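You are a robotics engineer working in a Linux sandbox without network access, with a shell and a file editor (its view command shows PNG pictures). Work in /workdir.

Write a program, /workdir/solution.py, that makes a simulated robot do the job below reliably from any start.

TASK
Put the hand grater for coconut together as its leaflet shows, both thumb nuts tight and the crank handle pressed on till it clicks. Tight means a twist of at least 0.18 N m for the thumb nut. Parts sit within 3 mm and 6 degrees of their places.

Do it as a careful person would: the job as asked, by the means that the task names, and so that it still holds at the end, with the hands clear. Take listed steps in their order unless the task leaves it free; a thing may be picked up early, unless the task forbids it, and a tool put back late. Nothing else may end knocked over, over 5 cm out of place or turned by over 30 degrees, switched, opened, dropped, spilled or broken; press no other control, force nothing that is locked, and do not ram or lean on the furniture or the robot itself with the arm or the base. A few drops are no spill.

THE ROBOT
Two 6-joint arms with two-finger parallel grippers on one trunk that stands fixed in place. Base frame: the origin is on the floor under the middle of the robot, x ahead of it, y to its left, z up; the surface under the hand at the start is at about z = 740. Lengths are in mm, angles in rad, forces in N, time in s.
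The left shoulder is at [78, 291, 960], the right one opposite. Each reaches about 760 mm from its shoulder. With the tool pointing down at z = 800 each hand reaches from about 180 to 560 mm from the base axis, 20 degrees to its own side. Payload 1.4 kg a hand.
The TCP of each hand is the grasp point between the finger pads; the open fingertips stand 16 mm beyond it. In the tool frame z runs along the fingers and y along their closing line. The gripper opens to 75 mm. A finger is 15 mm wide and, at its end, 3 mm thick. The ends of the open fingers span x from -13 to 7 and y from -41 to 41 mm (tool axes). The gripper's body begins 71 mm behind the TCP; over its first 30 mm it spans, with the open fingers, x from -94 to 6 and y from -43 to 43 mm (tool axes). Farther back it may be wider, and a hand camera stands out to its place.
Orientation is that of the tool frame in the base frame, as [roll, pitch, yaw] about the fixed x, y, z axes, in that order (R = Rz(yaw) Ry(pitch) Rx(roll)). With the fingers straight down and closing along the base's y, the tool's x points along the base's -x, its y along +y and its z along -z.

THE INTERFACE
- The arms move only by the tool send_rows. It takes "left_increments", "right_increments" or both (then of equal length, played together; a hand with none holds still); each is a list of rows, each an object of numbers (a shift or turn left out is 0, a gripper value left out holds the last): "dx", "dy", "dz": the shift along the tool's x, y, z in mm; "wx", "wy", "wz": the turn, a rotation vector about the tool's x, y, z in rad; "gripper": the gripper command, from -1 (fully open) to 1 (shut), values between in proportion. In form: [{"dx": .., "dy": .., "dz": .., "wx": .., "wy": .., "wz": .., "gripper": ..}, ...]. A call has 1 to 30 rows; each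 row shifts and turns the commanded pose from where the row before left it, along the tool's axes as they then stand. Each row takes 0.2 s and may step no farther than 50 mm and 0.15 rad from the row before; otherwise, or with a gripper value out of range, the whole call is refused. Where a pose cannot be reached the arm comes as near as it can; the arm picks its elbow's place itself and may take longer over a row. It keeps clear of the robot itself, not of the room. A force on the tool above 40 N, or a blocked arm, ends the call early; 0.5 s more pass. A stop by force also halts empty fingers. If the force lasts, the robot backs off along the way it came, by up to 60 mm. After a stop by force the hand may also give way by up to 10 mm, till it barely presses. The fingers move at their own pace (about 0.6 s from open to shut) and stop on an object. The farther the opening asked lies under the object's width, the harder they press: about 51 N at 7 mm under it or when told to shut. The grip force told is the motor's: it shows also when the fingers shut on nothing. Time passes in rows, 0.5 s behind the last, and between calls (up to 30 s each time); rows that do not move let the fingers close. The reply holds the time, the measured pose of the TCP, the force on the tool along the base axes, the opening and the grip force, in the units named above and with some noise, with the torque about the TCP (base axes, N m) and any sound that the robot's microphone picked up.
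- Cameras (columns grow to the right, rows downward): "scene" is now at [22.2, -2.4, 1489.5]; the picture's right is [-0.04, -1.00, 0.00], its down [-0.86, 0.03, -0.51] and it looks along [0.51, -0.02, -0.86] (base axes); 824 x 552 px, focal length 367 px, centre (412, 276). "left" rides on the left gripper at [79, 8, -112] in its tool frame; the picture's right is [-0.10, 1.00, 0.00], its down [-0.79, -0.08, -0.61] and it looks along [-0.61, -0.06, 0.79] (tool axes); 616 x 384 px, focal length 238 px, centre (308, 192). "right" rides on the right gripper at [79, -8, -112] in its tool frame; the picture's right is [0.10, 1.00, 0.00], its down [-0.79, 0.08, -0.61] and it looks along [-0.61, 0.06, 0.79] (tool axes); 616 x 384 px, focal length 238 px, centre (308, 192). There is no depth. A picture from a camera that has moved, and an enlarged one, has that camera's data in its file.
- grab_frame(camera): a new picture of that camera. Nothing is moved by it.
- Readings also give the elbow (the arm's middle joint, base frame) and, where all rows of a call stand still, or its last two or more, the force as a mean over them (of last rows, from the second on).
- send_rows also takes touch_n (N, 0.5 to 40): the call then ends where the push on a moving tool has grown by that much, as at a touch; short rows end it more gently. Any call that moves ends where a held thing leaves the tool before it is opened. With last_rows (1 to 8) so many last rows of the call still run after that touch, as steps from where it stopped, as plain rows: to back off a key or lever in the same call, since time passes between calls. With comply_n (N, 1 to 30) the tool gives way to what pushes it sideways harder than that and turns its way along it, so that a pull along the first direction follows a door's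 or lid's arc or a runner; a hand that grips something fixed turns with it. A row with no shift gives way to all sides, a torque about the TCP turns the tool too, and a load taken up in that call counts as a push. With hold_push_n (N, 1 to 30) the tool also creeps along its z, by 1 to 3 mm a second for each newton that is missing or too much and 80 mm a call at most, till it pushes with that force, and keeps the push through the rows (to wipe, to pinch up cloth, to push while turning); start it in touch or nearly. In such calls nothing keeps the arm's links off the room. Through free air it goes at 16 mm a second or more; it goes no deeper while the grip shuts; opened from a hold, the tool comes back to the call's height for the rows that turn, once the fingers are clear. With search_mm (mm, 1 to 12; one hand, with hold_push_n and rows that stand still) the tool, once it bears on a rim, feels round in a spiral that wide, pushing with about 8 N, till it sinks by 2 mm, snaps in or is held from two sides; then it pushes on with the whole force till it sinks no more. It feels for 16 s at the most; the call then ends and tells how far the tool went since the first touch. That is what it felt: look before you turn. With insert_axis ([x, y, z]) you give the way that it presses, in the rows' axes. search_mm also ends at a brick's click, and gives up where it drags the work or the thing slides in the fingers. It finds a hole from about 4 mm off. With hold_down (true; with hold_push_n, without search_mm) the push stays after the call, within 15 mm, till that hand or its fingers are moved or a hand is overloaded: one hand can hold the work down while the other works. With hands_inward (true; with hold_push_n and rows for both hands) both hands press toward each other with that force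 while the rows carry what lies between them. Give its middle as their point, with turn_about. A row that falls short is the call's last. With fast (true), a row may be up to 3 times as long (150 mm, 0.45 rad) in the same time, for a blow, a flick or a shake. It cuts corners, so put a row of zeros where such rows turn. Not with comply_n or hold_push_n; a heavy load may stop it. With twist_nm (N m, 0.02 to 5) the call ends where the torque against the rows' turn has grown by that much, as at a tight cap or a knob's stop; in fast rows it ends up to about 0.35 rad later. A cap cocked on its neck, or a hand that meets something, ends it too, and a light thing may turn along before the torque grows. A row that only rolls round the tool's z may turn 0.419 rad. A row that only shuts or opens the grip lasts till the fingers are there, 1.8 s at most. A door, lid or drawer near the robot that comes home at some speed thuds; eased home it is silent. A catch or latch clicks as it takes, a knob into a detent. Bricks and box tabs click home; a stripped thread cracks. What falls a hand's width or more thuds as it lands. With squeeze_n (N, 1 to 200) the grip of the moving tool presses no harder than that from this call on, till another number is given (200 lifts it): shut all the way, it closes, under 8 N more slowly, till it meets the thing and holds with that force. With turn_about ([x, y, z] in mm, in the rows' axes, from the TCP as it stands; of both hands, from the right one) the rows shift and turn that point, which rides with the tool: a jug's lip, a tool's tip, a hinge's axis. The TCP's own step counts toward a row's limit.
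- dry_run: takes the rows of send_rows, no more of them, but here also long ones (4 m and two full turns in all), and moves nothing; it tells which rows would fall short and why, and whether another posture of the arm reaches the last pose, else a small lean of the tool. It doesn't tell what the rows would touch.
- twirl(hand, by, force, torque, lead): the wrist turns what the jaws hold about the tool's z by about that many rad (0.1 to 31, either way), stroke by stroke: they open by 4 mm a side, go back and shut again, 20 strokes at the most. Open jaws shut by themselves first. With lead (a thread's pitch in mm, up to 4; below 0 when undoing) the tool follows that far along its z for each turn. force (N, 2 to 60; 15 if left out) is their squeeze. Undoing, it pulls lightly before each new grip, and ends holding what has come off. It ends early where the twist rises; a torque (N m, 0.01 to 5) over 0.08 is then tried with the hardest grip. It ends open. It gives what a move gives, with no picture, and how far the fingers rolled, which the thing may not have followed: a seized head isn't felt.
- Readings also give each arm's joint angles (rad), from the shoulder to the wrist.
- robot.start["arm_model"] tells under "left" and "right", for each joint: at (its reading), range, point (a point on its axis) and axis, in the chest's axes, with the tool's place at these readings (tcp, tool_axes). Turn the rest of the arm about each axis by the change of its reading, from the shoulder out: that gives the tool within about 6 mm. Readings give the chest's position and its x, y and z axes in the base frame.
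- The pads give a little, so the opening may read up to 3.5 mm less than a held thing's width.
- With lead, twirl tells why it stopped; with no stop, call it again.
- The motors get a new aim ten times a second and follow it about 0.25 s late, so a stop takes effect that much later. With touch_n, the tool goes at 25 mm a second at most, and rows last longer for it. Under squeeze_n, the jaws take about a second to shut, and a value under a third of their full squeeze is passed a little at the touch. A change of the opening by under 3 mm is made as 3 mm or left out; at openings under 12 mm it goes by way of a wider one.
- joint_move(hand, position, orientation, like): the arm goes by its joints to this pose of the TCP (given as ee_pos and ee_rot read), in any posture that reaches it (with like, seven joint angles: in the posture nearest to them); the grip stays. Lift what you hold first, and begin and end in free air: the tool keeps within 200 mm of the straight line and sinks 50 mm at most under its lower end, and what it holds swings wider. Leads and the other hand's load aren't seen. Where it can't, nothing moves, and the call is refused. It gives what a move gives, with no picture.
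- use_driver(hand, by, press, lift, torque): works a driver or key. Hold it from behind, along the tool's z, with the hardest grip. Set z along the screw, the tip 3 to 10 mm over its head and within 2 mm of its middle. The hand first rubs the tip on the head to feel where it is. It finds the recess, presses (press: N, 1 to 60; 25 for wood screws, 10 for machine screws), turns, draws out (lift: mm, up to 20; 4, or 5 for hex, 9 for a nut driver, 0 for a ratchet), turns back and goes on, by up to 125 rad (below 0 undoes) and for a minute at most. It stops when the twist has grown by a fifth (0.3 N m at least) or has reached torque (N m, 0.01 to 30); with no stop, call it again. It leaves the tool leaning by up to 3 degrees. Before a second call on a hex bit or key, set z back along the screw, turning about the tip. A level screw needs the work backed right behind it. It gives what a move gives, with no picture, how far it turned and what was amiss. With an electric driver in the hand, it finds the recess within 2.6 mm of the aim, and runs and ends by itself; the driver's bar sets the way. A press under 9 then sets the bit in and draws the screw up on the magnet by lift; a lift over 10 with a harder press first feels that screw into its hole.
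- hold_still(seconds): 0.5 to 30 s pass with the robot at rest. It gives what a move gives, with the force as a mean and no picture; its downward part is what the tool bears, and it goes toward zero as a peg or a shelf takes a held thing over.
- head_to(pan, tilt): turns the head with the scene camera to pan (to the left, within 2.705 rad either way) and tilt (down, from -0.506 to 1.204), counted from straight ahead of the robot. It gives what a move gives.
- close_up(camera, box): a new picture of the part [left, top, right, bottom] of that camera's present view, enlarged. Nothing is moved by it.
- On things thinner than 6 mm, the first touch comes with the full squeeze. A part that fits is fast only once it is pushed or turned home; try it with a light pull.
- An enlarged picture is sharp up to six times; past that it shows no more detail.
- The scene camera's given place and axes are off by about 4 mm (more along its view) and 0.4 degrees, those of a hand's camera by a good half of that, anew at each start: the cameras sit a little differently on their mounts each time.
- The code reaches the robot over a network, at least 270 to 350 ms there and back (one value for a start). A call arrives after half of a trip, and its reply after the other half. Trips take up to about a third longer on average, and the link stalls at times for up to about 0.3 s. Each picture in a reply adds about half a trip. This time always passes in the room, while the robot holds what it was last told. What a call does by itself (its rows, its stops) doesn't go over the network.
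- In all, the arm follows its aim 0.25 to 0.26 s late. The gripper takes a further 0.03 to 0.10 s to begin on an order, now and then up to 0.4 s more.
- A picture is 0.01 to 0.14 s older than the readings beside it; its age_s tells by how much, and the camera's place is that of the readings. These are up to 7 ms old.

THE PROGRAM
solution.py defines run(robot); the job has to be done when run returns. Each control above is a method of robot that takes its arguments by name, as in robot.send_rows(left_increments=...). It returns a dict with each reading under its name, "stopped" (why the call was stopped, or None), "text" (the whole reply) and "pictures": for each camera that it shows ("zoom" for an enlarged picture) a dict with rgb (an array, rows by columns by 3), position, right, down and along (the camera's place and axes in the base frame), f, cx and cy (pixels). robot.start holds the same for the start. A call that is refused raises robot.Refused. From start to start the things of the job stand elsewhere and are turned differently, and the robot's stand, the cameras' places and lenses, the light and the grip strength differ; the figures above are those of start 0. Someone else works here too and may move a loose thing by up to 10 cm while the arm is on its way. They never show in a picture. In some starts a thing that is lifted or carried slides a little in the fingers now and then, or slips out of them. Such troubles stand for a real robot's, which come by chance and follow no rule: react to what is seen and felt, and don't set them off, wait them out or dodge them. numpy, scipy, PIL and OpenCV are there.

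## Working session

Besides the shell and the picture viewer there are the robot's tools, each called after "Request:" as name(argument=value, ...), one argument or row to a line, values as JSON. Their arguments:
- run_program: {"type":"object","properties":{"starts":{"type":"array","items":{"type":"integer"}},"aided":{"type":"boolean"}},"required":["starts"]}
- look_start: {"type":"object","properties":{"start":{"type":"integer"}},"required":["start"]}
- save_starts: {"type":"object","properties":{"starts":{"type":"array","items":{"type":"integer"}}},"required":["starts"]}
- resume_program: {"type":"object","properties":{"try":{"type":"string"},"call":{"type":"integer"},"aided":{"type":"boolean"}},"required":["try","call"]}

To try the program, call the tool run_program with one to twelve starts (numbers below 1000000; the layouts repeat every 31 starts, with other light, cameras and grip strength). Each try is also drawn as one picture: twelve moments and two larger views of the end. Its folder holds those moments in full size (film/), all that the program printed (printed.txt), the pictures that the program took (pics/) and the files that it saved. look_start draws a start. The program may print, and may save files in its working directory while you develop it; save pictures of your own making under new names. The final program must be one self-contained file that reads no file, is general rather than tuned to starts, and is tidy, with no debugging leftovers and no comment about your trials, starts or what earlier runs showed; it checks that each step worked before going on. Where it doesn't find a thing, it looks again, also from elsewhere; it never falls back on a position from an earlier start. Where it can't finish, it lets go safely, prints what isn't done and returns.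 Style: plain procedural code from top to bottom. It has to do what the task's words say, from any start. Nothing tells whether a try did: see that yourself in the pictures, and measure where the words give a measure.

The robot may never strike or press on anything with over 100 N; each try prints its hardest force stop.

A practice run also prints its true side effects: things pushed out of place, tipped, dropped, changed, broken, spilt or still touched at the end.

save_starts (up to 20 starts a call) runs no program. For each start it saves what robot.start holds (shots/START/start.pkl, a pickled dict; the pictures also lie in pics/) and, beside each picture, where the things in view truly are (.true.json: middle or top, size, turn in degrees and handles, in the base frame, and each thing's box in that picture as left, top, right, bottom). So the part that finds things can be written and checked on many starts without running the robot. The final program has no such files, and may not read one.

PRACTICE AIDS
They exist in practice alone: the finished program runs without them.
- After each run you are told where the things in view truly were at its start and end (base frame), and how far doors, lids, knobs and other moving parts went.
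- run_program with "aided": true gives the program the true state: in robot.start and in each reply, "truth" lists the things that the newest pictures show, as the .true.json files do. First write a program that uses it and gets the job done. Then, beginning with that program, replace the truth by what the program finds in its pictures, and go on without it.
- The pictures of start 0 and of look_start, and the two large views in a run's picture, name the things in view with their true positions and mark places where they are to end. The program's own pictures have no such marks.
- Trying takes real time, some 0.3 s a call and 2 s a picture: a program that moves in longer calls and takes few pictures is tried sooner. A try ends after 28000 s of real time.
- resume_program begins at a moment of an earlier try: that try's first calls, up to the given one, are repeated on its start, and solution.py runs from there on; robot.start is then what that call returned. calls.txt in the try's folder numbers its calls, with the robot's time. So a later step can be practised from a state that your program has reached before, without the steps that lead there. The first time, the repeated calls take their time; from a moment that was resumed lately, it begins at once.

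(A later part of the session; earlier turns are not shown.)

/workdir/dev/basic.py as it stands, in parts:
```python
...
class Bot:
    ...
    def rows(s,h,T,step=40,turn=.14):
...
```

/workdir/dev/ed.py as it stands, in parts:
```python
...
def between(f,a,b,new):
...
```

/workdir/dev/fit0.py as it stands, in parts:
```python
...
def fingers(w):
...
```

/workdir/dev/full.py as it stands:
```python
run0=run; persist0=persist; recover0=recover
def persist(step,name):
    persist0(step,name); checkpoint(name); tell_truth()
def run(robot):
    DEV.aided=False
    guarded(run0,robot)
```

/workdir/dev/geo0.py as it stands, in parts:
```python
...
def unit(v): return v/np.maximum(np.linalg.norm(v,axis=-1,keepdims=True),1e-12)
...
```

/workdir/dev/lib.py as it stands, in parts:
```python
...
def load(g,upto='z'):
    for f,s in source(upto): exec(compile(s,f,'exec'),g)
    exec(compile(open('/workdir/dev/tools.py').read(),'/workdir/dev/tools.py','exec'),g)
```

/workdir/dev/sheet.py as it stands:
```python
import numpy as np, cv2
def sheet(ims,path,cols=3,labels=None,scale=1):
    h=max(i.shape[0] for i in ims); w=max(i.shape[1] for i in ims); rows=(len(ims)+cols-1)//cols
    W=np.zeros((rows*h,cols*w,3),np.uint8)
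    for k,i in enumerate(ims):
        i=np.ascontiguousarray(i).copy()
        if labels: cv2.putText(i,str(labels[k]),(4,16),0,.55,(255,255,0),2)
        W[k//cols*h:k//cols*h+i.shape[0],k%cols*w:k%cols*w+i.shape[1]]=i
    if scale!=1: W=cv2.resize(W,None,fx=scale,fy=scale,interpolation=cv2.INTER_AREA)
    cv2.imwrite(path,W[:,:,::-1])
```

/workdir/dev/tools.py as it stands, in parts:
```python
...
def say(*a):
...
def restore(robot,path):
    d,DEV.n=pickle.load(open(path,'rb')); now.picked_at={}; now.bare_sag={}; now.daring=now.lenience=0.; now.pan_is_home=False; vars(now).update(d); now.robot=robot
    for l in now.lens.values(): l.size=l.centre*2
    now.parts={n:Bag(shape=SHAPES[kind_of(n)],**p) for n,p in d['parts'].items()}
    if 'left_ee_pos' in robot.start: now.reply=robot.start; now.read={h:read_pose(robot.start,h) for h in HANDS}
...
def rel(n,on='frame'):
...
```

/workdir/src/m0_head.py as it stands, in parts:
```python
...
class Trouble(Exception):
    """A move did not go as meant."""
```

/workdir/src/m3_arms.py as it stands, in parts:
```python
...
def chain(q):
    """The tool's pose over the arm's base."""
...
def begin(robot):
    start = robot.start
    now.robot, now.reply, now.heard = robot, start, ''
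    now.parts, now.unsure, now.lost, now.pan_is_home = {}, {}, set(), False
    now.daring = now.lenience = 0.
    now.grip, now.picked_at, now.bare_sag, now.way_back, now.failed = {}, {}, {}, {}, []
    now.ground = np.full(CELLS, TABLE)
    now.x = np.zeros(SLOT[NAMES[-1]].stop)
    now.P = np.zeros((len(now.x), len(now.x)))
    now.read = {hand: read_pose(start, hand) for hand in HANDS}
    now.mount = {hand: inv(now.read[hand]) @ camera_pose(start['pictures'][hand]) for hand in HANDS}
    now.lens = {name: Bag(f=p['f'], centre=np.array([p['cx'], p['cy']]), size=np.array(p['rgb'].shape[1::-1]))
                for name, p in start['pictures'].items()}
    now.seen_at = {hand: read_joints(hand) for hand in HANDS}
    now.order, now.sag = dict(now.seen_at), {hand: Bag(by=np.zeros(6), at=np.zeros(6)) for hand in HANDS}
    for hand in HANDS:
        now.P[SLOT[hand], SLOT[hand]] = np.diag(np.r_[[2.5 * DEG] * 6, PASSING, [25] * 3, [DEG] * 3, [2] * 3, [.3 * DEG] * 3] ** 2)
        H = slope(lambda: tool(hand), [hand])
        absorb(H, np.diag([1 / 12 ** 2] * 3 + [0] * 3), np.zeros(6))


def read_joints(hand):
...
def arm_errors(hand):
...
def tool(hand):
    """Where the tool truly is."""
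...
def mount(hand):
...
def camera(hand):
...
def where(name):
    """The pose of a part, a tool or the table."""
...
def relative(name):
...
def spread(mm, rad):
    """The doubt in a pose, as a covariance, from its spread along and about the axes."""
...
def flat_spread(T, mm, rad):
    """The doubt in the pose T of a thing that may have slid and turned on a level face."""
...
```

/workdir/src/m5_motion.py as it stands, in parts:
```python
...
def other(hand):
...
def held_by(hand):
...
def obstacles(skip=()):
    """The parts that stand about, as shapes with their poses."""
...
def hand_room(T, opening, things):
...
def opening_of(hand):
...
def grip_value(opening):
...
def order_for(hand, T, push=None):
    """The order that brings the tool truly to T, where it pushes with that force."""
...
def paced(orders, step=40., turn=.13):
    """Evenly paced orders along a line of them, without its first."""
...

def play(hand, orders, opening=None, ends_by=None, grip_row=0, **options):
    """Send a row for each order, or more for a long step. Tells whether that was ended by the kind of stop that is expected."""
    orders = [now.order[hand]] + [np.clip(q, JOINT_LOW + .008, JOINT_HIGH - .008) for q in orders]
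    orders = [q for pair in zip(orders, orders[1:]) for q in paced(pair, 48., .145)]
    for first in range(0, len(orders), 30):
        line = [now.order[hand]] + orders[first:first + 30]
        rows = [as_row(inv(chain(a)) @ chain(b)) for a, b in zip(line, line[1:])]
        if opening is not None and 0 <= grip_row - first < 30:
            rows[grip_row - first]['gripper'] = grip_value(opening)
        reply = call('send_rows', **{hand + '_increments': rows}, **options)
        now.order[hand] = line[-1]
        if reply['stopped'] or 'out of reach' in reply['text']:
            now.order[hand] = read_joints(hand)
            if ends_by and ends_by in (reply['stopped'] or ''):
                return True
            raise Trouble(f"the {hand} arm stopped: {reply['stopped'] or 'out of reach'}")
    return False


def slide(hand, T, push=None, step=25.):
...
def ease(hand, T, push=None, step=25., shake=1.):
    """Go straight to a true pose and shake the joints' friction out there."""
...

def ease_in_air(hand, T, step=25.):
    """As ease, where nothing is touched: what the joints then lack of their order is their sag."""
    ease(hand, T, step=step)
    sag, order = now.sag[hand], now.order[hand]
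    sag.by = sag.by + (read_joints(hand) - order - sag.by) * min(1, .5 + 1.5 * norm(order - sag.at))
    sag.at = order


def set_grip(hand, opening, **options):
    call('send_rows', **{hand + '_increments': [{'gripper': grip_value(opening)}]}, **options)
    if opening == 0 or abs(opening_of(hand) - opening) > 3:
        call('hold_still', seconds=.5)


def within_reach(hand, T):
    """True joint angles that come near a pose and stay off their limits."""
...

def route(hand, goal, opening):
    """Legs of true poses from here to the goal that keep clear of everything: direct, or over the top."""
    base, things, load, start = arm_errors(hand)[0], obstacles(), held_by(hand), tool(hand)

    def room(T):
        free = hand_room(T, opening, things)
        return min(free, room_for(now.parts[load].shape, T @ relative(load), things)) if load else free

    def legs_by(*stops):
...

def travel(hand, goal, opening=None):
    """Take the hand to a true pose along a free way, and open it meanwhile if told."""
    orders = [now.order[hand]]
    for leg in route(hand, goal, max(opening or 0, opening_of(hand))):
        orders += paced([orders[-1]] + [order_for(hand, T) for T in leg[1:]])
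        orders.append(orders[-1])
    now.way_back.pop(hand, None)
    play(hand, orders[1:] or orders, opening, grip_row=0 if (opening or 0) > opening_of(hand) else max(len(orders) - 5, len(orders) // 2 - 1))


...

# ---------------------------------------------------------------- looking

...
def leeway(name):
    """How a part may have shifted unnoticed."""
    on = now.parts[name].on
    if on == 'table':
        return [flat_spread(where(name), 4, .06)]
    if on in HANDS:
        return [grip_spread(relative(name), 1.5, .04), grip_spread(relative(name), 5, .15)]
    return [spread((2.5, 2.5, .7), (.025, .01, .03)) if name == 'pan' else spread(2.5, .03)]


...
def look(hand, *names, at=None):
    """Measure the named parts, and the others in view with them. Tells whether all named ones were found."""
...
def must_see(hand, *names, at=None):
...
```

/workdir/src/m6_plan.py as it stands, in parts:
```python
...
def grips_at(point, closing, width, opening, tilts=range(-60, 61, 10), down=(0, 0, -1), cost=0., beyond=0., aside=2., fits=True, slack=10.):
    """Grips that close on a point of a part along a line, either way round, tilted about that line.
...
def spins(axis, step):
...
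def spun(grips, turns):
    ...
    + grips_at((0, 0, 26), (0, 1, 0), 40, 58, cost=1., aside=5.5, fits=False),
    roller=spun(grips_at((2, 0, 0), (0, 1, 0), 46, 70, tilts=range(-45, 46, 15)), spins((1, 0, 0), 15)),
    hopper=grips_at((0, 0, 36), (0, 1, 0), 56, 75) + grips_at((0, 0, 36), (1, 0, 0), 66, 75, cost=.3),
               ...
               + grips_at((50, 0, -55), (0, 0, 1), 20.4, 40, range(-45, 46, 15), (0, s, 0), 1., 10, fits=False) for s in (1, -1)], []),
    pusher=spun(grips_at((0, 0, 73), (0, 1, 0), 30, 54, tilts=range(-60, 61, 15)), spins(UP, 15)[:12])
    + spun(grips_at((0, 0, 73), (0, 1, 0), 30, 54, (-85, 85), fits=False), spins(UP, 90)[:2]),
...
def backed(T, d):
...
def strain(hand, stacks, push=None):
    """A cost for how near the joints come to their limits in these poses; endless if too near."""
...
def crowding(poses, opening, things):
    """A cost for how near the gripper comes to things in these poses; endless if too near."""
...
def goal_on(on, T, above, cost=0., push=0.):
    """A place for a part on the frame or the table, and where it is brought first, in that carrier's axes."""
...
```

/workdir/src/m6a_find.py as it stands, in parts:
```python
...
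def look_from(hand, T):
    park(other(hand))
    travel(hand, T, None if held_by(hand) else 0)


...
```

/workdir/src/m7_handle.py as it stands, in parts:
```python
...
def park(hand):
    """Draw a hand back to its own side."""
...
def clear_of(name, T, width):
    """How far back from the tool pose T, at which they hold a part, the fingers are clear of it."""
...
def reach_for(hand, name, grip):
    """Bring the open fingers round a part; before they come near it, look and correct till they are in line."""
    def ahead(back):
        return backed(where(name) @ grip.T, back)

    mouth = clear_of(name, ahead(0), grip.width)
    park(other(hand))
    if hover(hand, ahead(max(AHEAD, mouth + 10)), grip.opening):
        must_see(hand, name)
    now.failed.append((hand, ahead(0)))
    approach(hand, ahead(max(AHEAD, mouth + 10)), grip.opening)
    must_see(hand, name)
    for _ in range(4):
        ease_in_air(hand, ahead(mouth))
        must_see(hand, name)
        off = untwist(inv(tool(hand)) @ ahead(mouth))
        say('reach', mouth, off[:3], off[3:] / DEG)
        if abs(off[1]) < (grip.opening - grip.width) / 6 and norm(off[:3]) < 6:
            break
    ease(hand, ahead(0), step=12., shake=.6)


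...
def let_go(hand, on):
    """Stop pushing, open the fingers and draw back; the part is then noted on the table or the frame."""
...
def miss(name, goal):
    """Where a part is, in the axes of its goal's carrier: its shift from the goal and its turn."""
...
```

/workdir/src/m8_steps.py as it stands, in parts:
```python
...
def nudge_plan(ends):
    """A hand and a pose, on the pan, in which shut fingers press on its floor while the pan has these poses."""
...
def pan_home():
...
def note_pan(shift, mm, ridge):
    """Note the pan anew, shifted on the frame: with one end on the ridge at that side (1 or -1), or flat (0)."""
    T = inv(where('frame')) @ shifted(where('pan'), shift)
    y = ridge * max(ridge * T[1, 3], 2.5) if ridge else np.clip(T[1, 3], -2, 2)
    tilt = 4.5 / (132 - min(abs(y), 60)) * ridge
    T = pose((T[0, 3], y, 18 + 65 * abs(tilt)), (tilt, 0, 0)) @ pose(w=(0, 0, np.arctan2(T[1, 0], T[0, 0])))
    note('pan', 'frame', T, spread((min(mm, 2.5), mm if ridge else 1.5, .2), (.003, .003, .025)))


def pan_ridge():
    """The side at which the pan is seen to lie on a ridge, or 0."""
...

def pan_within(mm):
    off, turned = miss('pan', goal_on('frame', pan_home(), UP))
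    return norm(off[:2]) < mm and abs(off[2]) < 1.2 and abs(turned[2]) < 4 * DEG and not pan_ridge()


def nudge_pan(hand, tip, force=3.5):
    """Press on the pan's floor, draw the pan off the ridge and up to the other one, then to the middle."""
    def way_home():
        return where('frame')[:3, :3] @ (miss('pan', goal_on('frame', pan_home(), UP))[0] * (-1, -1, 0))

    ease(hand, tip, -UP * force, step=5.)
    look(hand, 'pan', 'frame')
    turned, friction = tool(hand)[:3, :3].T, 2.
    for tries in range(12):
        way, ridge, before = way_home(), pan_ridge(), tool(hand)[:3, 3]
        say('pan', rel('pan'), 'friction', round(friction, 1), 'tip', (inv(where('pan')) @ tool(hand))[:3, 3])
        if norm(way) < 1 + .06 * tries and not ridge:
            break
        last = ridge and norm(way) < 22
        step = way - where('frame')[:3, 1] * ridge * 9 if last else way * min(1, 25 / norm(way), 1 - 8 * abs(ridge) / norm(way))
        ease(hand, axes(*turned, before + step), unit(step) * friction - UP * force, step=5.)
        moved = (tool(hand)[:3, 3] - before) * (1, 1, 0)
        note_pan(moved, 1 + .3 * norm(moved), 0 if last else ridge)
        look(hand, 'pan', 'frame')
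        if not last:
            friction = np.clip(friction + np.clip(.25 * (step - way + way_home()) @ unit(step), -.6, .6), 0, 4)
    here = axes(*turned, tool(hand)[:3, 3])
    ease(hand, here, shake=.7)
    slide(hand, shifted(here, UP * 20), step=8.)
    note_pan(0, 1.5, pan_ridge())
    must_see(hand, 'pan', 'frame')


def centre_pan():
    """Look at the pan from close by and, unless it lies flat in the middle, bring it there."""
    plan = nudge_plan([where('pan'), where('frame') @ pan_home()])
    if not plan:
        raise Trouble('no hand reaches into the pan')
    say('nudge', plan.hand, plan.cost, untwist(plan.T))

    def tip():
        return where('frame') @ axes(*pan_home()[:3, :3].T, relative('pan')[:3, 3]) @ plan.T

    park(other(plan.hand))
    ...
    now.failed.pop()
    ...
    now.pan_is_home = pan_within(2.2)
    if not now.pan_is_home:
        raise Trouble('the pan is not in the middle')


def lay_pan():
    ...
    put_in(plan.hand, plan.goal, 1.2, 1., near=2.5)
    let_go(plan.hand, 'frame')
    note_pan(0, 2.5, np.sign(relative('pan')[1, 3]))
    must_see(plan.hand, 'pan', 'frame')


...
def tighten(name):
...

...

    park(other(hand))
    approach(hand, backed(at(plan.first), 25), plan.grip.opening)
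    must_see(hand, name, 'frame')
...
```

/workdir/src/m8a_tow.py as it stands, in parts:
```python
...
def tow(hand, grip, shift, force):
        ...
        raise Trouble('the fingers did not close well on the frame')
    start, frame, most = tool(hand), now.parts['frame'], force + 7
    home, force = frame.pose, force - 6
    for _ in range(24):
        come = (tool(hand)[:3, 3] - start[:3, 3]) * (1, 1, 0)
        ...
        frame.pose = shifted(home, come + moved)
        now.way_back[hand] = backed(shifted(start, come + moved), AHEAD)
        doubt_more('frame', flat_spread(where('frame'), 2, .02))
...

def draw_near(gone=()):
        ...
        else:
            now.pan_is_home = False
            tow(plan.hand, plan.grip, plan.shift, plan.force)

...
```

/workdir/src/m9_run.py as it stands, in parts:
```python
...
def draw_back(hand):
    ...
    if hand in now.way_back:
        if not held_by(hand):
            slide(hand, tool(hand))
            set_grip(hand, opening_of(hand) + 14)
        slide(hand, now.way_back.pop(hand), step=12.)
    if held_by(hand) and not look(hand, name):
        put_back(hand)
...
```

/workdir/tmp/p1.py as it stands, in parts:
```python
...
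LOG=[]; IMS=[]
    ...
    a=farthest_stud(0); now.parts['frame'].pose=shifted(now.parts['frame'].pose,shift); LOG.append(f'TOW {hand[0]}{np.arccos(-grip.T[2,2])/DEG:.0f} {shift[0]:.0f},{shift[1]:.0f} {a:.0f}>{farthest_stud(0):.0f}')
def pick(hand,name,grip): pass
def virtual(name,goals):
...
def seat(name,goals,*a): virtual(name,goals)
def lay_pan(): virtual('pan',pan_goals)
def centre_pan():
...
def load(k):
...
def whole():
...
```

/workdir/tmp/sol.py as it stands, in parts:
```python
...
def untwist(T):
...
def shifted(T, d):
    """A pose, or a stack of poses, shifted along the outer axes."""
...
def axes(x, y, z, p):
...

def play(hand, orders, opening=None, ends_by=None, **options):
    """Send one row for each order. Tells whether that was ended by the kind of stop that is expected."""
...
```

```bash
cd /workdir; cp -r src tmp/src_049; cat > tmp/e1.py <<'E'
import sys; sys.path.insert(0,'dev'); from ed import *
sub('m5','def play(hand, orders, opening=None, ends_by=None, grip_row=0, **options):','def play(hand, orders, opening=None, ends_by=None, **options):')
sub('m5','''        if opening is not None and 0 <= grip_row - first < 30:
            rows[grip_row - first]['gripper'] = grip_value(opening)''','''        if opening is not None and not first:
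            rows[0]['gripper'] = grip_value(opening)''')
between('m5','def ease_in_air','def set_grip','''def touching(hand):
    """Whether, after a shake, the tool feels more than its load and the joints' friction."""
    force, torque = now.reply[hand + '_ft_force'], now.reply[hand + '_torque']
    return force[2] > 2.5 or norm(force) > 8 or norm(torque) > .2


def ease_in_air(hand, T, step=25.):
    """As ease, where nothing should be touched: what the joints then lack of their order is their sag."""
    ease(hand, T, step=step)
    if not touching(hand):
        sag, order = now.sag[hand], now.order[hand]
        sag.by = sag.by + (read_joints(hand) - order - sag.by) * min(1, .5 + 1.5 * norm(order - sag.at))
        sag.at = order


''')
sub('m5','def route(hand, goal, opening):','def route(hand, goal):')
sub('m5','free = hand_room(T, opening, things)\n        return min','free = hand_room(T, opening_of(hand), things)\n        return min')
between('m5','def travel(','# ---------------------------------------------------------------- looking','''def travel(hand, goal):
    """Take the hand to a true pose along a free way."""
    orders = [now.order[hand]]
    for leg in route(hand, goal):
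        orders += paced([orders[-1]] + [order_for(hand, T) for T in leg[1:]])
        orders.append(orders[-1])
    now.way_back.pop(hand, None)
    play(hand, orders[1:] or orders)
    if gap(tool(hand), goal)[0] > 45:
        slide(hand, tool(hand))
        raise Trouble(f'the {hand} hand is held up on its way')


def approach(hand, T):
    """Travel to a pose from which the hand goes on in a straight line, and to which it comes back after a trouble."""
    travel(hand, T)
    now.way_back[hand] = T


def hover(hand, T):
    """Take the hand to a place well over a pose, if there is one; from there it sees whether anything has moved."""
    high = arm_errors(hand)[0] @ chain(within_reach(hand, shifted(T, UP * 70)))
    if high[2, 3] > T[2, 3] + 25 and hand_room(high, opening_of(hand), obstacles()) > 20:
        travel(hand, high)
        return True
    return False


def set_fingers(hand, opening):
    """Open or shut empty fingers: here or, if they might meet something here, farther back."""
    if abs(opening - opening_of(hand)) < 1:
        return
    for back, rise in ((0, 0), (25, 0), (25, 30), (25, 90)):
        T = arm_errors(hand)[0] @ chain(within_reach(hand, shifted(backed(tool(hand), back), UP * rise)))
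        if min(hand_room(T, width, obstacles()) for width in np.linspace(opening_of(hand), opening, 3)) > 7:
            break
    if back:
        travel(hand, T)
    set_grip(hand, opening)


''')
sub('m6a','    travel(hand, T, None if held_by(hand) else 0)','''    if not held_by(hand):
        set_fingers(hand, 0)
    travel(hand, T)''')
between('m7','    mouth = clear_of(name, ahead(0), grip.width)','def pick(','''    back = mouth = clear_of(name, ahead(0), grip.width)
    park(other(hand))
    set_fingers(hand, grip.opening)
    if hover(hand, ahead(max(AHEAD, mouth + 10))):
        must_see(hand, name)
    now.failed.append((hand, ahead(0)))
    approach(hand, ahead(max(AHEAD, mouth + 10)))
    must_see(hand, name)
    for _ in range(5):
        ease_in_air(hand, ahead(back))
        must_see(hand, name)
        off = untwist(inv(tool(hand)) @ ahead(mouth))
        say('reach', mouth, off[:3], off[3:] / DEG)
        back = mouth + 20 * touching(hand)
        if back == mouth and abs(off[1]) < (grip.opening - grip.width) / 6 and norm(off[:3]) < 6:
            break
    if back == mouth:
        ease(hand, ahead(0), step=12., shake=.6)
    if touching(hand) and gap(tool(hand), ahead(0))[0] > 7:
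        raise Trouble(f'the {hand} hand meets something on its way to the {name}')


''')
sub('m6',"(0, 1, 0), 46, 70, tilts","(0, 1, 0), 46, 62, tilts")
sub('m6',"(0, 1, 0), 30, 54, ","(0, 1, 0), 30, 48, ",0)
sub('m8','    approach(hand, backed(at(plan.first), 25), plan.grip.opening)','''    set_fingers(hand, plan.grip.opening)
    approach(hand, backed(at(plan.first), 25))''')
sub('m8a','''    start, frame, most = tool(hand), now.parts['frame'], force + 7
''','''    start, frame, most = tool(hand), now.parts['frame'], force + 7
    back = max(AHEAD, clear_of('frame', start, grip.width))
''')
sub('m8a','backed(shifted(start, come + moved), AHEAD)','backed(shifted(start, come + moved), back)')
sub('m9','''            slide(hand, tool(hand))
            set_grip(hand, opening_of(hand) + 14)
''','''            slide(hand, tool(hand))
            if now.reply[hand + '_grasp_force'] > 3:
                set_grip(hand, opening_of(hand) + 14)
''')
# pan
sub('m3',"now.parts, now.unsure, now.lost, now.pan_is_home = {}, {}, set(), False","now.parts, now.unsure, now.lost = {}, {}, set()\n    now.pan_is_flat = now.pan_is_home = False")
sub('m5','''    return [spread((2.5, 2.5, .7), (.025, .01, .03)) if name == 'pan' else spread(2.5, .03)]''','''    if name == 'pan':
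        return [flat_spread(where(name), 1.5, .02) if now.pan_is_flat else spread((2.5, 2.5, .7), (.025, .01, .03))]
    return [spread(2.5, .03)]''')
sub('m8','np.clip(T[1, 3], -2, 2)','np.clip(T[1, 3], -3, 3)')
sub('m8','y = ridge * max(ridge * T[1, 3], 2.5)','y = ridge * max(ridge * T[1, 3], 3)')
sub('m8','spread((min(mm, 2.5), mm if ridge else 1.5, .2)','spread((min(mm, 2.5), mm if ridge else mm / 2, .2)')
between('m8','def pan_within','def nudge_pan','''def pan_within(mm):
    off, turned = miss('pan', goal_on('frame', pan_home(), UP))
    return norm(off[:2]) < mm and abs(off[2]) < 1.2 and abs(turned[2]) < 4 * DEG and not pan_ridge()


def view_pan():
    """Measure the pan from high over the frame, where its place shows best."""
    def cost(place):
        hand, T = place
        x, y = (inv(where('frame')) @ T @ mount(hand))[:2, 3]
        return strain(hand, [T]) + crowding([T], 0, obstacles()) + abs(x) / 150 + abs(y) / 60 + gap(T, tool(hand))[0] / 400

    views = spun(grips_at((0, 0, 36), (0, 1, 0), 0, 0, range(-45, 46, 15), beyond=145), spins(UP, 30)[:6])
    place = min(((hand, where('frame') @ view.T) for hand in HANDS for view in views), key=cost)
    if cost(place) < np.inf:
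        look_from(*place)
        note_pan(0, 3, pan_ridge())
        must_see(place[0], 'pan', 'frame')
        now.pan_is_flat = not pan_ridge()
        say('pan from above', rel('pan'), 'eye', (inv(where('frame')) @ camera(place[0]))[:3, 3])


''')
between('m8','def nudge_pan','def lay_pan','''def slide_pan(hand, tip, force=3.5):
    """Press on the pan's floor, draw the pan off the ridge and up to the other one, then to the middle."""
    def way_home():
        return where('frame')[:3, :3] @ (miss('pan', goal_on('frame', pan_home(), UP))[0] * (-1, -1, 0))

    ease(hand, tip, -UP * force, step=5.)
    look(hand, 'pan', 'frame')
    turned, friction = tool(hand)[:3, :3].T, 2. if pan_ridge() else 1.
    for tries in range(12):
        way, ridge, before = way_home(), pan_ridge(), tool(hand)[:3, 3]
        say('pan', rel('pan'), 'friction', round(friction, 1), 'tip', (inv(where('pan')) @ tool(hand))[:3, 3])
        if norm(way) < 1 + .06 * tries and not ridge:
            break
        last = ridge and norm(way) < 22
        step = way - where('frame')[:3, 1] * ridge * 9 if last else way * min(1, 25 / norm(way), 1 - 8 * abs(ridge) / norm(way))
        ease(hand, axes(*turned, before + step), unit(step) * friction - UP * force, step=5.)
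        moved = (tool(hand)[:3, 3] - before) * (1, 1, 0)
        note_pan(moved, 1 + .3 * norm(moved), 0 if last else ridge)
        look(hand, 'pan', 'frame')
        if not last:
            friction = np.clip(friction + np.clip(.25 * (step - way + way_home()) @ unit(step), -.6, .6), 0, 4)
    here = axes(*turned, tool(hand)[:3, 3])
    slide(hand, here, step=8.)
    slide(hand, shifted(here, UP * 20), step=12.)
    look(hand, 'pan', 'frame')


def nudge_pan():
    """Bring the pan to the middle with shut fingers."""
    plan = nudge_plan([where('pan'), where('frame') @ pan_home()])
    if not plan:
        raise Trouble('no hand reaches into the pan')
    say('nudge', plan.hand, plan.cost, untwist(plan.T))

    def tip():
        return where('frame') @ axes(*pan_home()[:3, :3].T, relative('pan')[:3, 3]) @ plan.T

    park(other(plan.hand))
    set_fingers(plan.hand, 0)
    now.failed.append((plan.hand, tip()))
    approach(plan.hand, backed(tip(), 50))
    must_see(plan.hand, 'pan', 'frame')
    ease_in_air(plan.hand, shifted(tip(), UP * 8), step=15.)
    must_see(plan.hand, 'pan', 'frame')
    now.failed.pop()
    say('pan before', rel('pan'))
    slide_pan(plan.hand, tip())
    say('pan after', rel('pan'))
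    slide(plan.hand, backed(tip(), 50))


def centre_pan():
    """Nudge the pan till it is seen to lie flat in the middle. One that is far off needs no closer look first."""
    for tries, mm in enumerate((1.8, 1.8, 2., 2.2, 2.5)):
        if tries:
            nudge_pan()
        if abs(relative('pan')[1, 3]) < 10:
            view_pan()
            now.pan_is_home = pan_within(mm)
            if now.pan_is_home:
                return
    raise Trouble('the pan is not in the middle')


''')
sub('m8',"""    let_go(plan.hand, 'frame')
    note_pan(0, 2.5, np.sign""","""    let_go(plan.hand, 'frame')
    now.pan_is_flat = False
    note_pan(0, 2.5, np.sign""")
sub('m8a',"now.pan_is_home = False\n","now.pan_is_flat = now.pan_is_home = False\n")
sub('m8a',"""    if not now.pan_is_home:
        note_pan(0, 2.5, 0)
        centre_pan()""","""    if not now.pan_is_home:
        centre_pan()""")
sub('dev/tools.py','now.pan_is_home=False;','now.pan_is_home=now.pan_is_flat=False;')
E
python tmp/e1.py; cat tmp/p1.py
```

```text
"""python tmp/p1.py K,K | RUN.START,... [map]: virtual planner from truth layouts or from a run's first checkpoint"""
import sys,glob
exec(open('/workdir/dev/sv.py').read())
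exec(open('/workdir/tmp/mapdraw.py').read())
def say(*a): pass
LOG=[]; IMS=[]
def move(name,plan): note(name,'table',plan.goal.T,spread(.1,.001)); LOG.append(f'({name[:3]} {plan.hand[0]}{plan.cost:.0f})')
def tow(hand,grip,shift,force):
    a=farthest_stud(0); now.parts['frame'].pose=shifted(now.parts['frame'].pose,shift); LOG.append(f'TOW {hand[0]}{np.arccos(-grip.T[2,2])/DEG:.0f} {shift[0]:.0f},{shift[1]:.0f} {a:.0f}>{farthest_stud(0):.0f}')
def pick(hand,name,grip): pass
def virtual(name,goals):
    try: p=fetch(name,goals)
    except Trouble as e: LOG.append(name[:2]+' FAIL'); return
    note(name,'frame',inv(where('frame'))@p.goal.T,spread(.1,.001)); LOG.append(f'{name[:2]} {p.hand[0]}{p.cost:.1f}'+(f'/{np.arccos(-p.grip.T[2,2])/DEG:.0f}' if name[:2] in('nu','ho') else '')+(f'/p{abs(np.arcsin(p.goal.pose[2,1]))/DEG:.0f}' if name=='pan' else '')); return p
def seat(name,goals,*a): virtual(name,goals)
def lay_pan(): virtual('pan',pan_goals)
def centre_pan():
    p=nudge_plan([where('pan'), where('frame') @ pan_home()]); LOG.append('n'+(f'{p.hand[0]}{p.cost:.1f}' if p else 'FAIL')); note('pan','frame',pan_home(),spread(.1,.001)); now.pan_is_home=True
exec(open('/workdir/tmp/m1.py').read().split("exec(open('/workdir/dev/dims.py').read())")[1].split('def ortho')[0])
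exec(open('/workdir/dev/dims.py').read().split('import glob')[1].split('def covers')[0])
def load(k):
    if '.' in k: map_table(views_of(k))
    else: setup(int(k))
def whole():
    try:
        for n,step in STEPS[1:]:
            if 'nut' in n:
                if virtual(n,nut_goals):
                    p=stroke_plan(n) or make_way(n,lambda:stroke_plan(n)) or stroke_plan(n); LOG.append(f'[{p.hand[0]}{np.arccos(-p.grip.T[2,2])/DEG:.0f}/{p.first-p.last}]' if p else '[FAIL]')
            elif n=='crank':
                if pusher_in_way(crank_side()): move_aside('pusher', crank_zone(crank_side()))
                virtual(n,crank_goals)
            else: step(n)
            if n=='roller':
                LOG.append(f'<{farthest_stud(0):.0f}>')
                if 'map' in sys.argv: IMS.append(draw_map('tmp/a.png'))
    except Trouble as e: LOG.append('FAIL '+str(e))
if __name__=='__main__':
  for k in sys.argv[1].split(','):
    t0=time.time(); LOG.clear(); load(k)
    if 'map' in sys.argv: IMS.append(draw_map('tmp/a.png'))
    whole()
    print(k,*LOG,'%.0fs'%(time.time()-t0),flush=True)
  if IMS: cv2.imwrite('tmp/a.png',np.vstack([np.hstack(IMS[i:i+2]) for i in range(0,len(IMS),2)]))
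```

```bash
cd /workdir; cat > tmp/v2.py <<'E'
import sys
__name__='x'; exec(open('/workdir/tmp/p1.py').read())
def look_from(hand,T):
    C=inv(where('frame'))@T@mount(hand); LOG.append(f'[view {hand[0]} eye {np.round(C[:3,3])} tilt {np.arccos(-T[2,2])/DEG:.0f}]')
def must_see(*a): pass
c0=centre_pan
def centre_pan():
    c0(); t=time.time(); view_pan(); LOG.append(f'{time.time()-t:.1f}s')
STEPS=STEPS[:7]
for k in sys.argv[1].split(','):
    LOG.clear(); load(k); now.pan_is_flat=False; whole(); print(k,*LOG,flush=True)
E
(python tmp/v2.py 0,1,2,3,4,5,6,7,8,9 > tmp/o1.txt 2>&1 &  python tmp/v2.py 10,11,12,13,14,15,16,17,18,19 > tmp/o2.txt 2>&1; wait); cat tmp/o1.txt tmp/o2.txt
```

```text
0 pa l1.5/p15 nr0.9 [view l eye [ 57.   8. 299.] tilt 30] 0.3s (rol r2) (pus l1) TOW r50 -105,-15 571>469 nr0.5 [view l eye [ -0. -15. 305.] tilt 15] 0.3s bl l0.5 bl r1.1 ro r1.4 <469>
1 pa l1.6/p15 nl0.7 [view l eye [  0.  15. 305.] tilt 15] 0.4s (blo l1) bl l0.6 (blo r2) bl r0.9 (rol r2) TOW l60 -105,-15 572>474 nl1.4 [view l eye [  0.  15. 305.] tilt 15] 0.5s ro r2.3 <474>
2 pa l1.6/p0 nl1.3 [view l eye [ 46.  36. 298.] tilt 30] 0.3s (blo l1) (rol r2) (nut r1) TOW l50 -120,15 590>474 nl0.5 [view l eye [-14.   1. 304.] tilt 15] 0.3s bl l0.3 bl l0.5 ro r1.4 <474>
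3 pa r1.3/p0 nr0.8 [view r eye [-57.   8. 300.] tilt 30] 0.3s bl r1.3 (blo r2) bl r2.0 (rol l2) (nut r1) TOW r60 -120,15 590>476 nr1.3 [view r eye [  0. -15. 306.] tilt 15] 0.3s ro r1.6 <476>
4 pa r2.1/p15 nr0.6 [view r eye [  6.  12. 305.] tilt 15] 0.2s (rol r2) TOW r50 -75,0 546>471 nr0.5 [view r eye [-11.  -7. 305.] tilt 15] 0.2s bl r0.6 bl r0.3 ro r1.2 <471>
5 pa l1.2/p8 nl0.8 [view l eye [ 35. -45. 299.] tilt 30] 0.2s (rol r2) (nut r1) TOW l50 -105,0 569>475 nl0.5 [view r eye [ -7. -13. 305.] tilt 15] 0.2s bl l0.4 (blo l2) bl l0.8 ro r1.3 <475>
6 pa l2.1/p15 nl0.7 [view l eye [-58.  -9. 298.] tilt 30] 0.2s (blo l1) bl l0.8 (blo l2) bl l1.4 (rol r2) TOW l60 -150,-15 619>491 nl1.4 [view l eye [  2.  14. 304.] tilt 15] 0.2s ro r2.5 <491>
7 (pan l1) (pan r1) (blo l1) (rol l2) (hop r4) (nut r1) TOW r50 -195,15 678>488 pa r1.3/p15 nl0.4 [view l eye [  8.  13. 305.] tilt 15] 0.1s bl l0.3 bl l0.7 ro l2.4 <488>
8 pa l4.1/p15 nl1.2 [view r eye [123.  -7. 276.] tilt 45] 0.1s bl l1.2 bl r1.7 (rol r2) (nut r1) TOW r60 -150,0 621>487 nl1.3 [view l eye [ -0.  15. 305.] tilt 15] 0.2s ro r2.4 <487>
9 pa l1.2/p8 nr0.5 [view r eye [ -1.  16. 305.] tilt 15] 0.1s bl r1.0 bl r0.9 (nut r1) ro r2.4 <497>
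10 pa l1.4/p15 nl0.5 [view l eye [  1.  15. 305.] tilt 15] 0.2s (blo l1) bl l0.3 bl l0.7 ro l2.3 <507>
11 pa l1.3/p8 nl0.7 [view l eye [ -0.  14. 305.] tilt 15] 0.4s bl l1.0 bl r1.6 (rol r2) (cra l2) TOW l60 -150,-45 622>470 nl1.3 [view l eye [ -0.  14. 305.] tilt 15] 0.4s ro r1.2 <470>
12 pa l1.5/p8 nl0.6 [view l eye [-46. -35. 299.] tilt 30] 0.3s bl l0.7 bl l2.0 (rol l2) TOW l60 -105,0 570>466 nl1.3 [view l eye [ 15.   0. 305.] tilt 15] 0.3s ro l1.1 <466>
13 pa l3.8/p15 nr0.8 [view r eye [ 57.  -7. 300.] tilt 30] 0.4s bl r1.0 bl l1.1 (rol r2) TOW r60 -120,0 581>472 nr1.3 [view r eye [  0.  15. 306.] tilt 15] 0.5s ro r2.2 <472>
14 pa l1.4/p15 nl0.5 [view l eye [ 13.  -7. 305.] tilt 15] 0.3s bl l2.0 bl l2.3 ro l1.2 <496>
15 pa l1.3/p8 nl0.8 [view l eye [-57.  -9. 298.] tilt 30] 0.3s (blo l1) bl l0.9 (blo l2) bl r1.7 (rol l2) (nut r2) TOW r30 -180,0 623>471 nl1.3 [view l eye [  2.  15. 304.] tilt 15] 0.2s ro l1.0 <471>
16 pa l1.1/p8 nl0.5 [view l eye [ 12.  -8. 305.] tilt 15] 0.2s (rol l3) TOW l50 -60,0 523>466 nl0.4 [view l eye [ 12.  -8. 305.] tilt 15] 0.2s bl l1.6 bl l1.8 ro l1.2 <466>
17 pa l2.0/p15 nr0.5 [view r eye [ -0.  14. 305.] tilt 15] 0.1s bl r1.2 (blo l3) bl l0.8 ro r3.1 <470>
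18 pa l1.3/p15 nl0.5 [view l eye [ -6.  13. 304.] tilt 15] 0.2s (rol l4) bl l0.5 bl l0.5 ro l4.0 <528>
19 pa r1.3/p0 nr0.7 [view r eye [-57.   8. 300.] tilt 30] 0.1s bl r0.8 bl r1.7 (rol r2) TOW r60 -90,0 559>473 nr1.3 [view r eye [  0. -15. 305.] tilt 15] 0.2s ro r1.2 <473>
```

```bash
cd /workdir; python dev/build.py dev; cat solution.py
```

```text
exec(open('/workdir/dev/exp.py').read())
exec(open('/workdir/dev/full.py').read())
```

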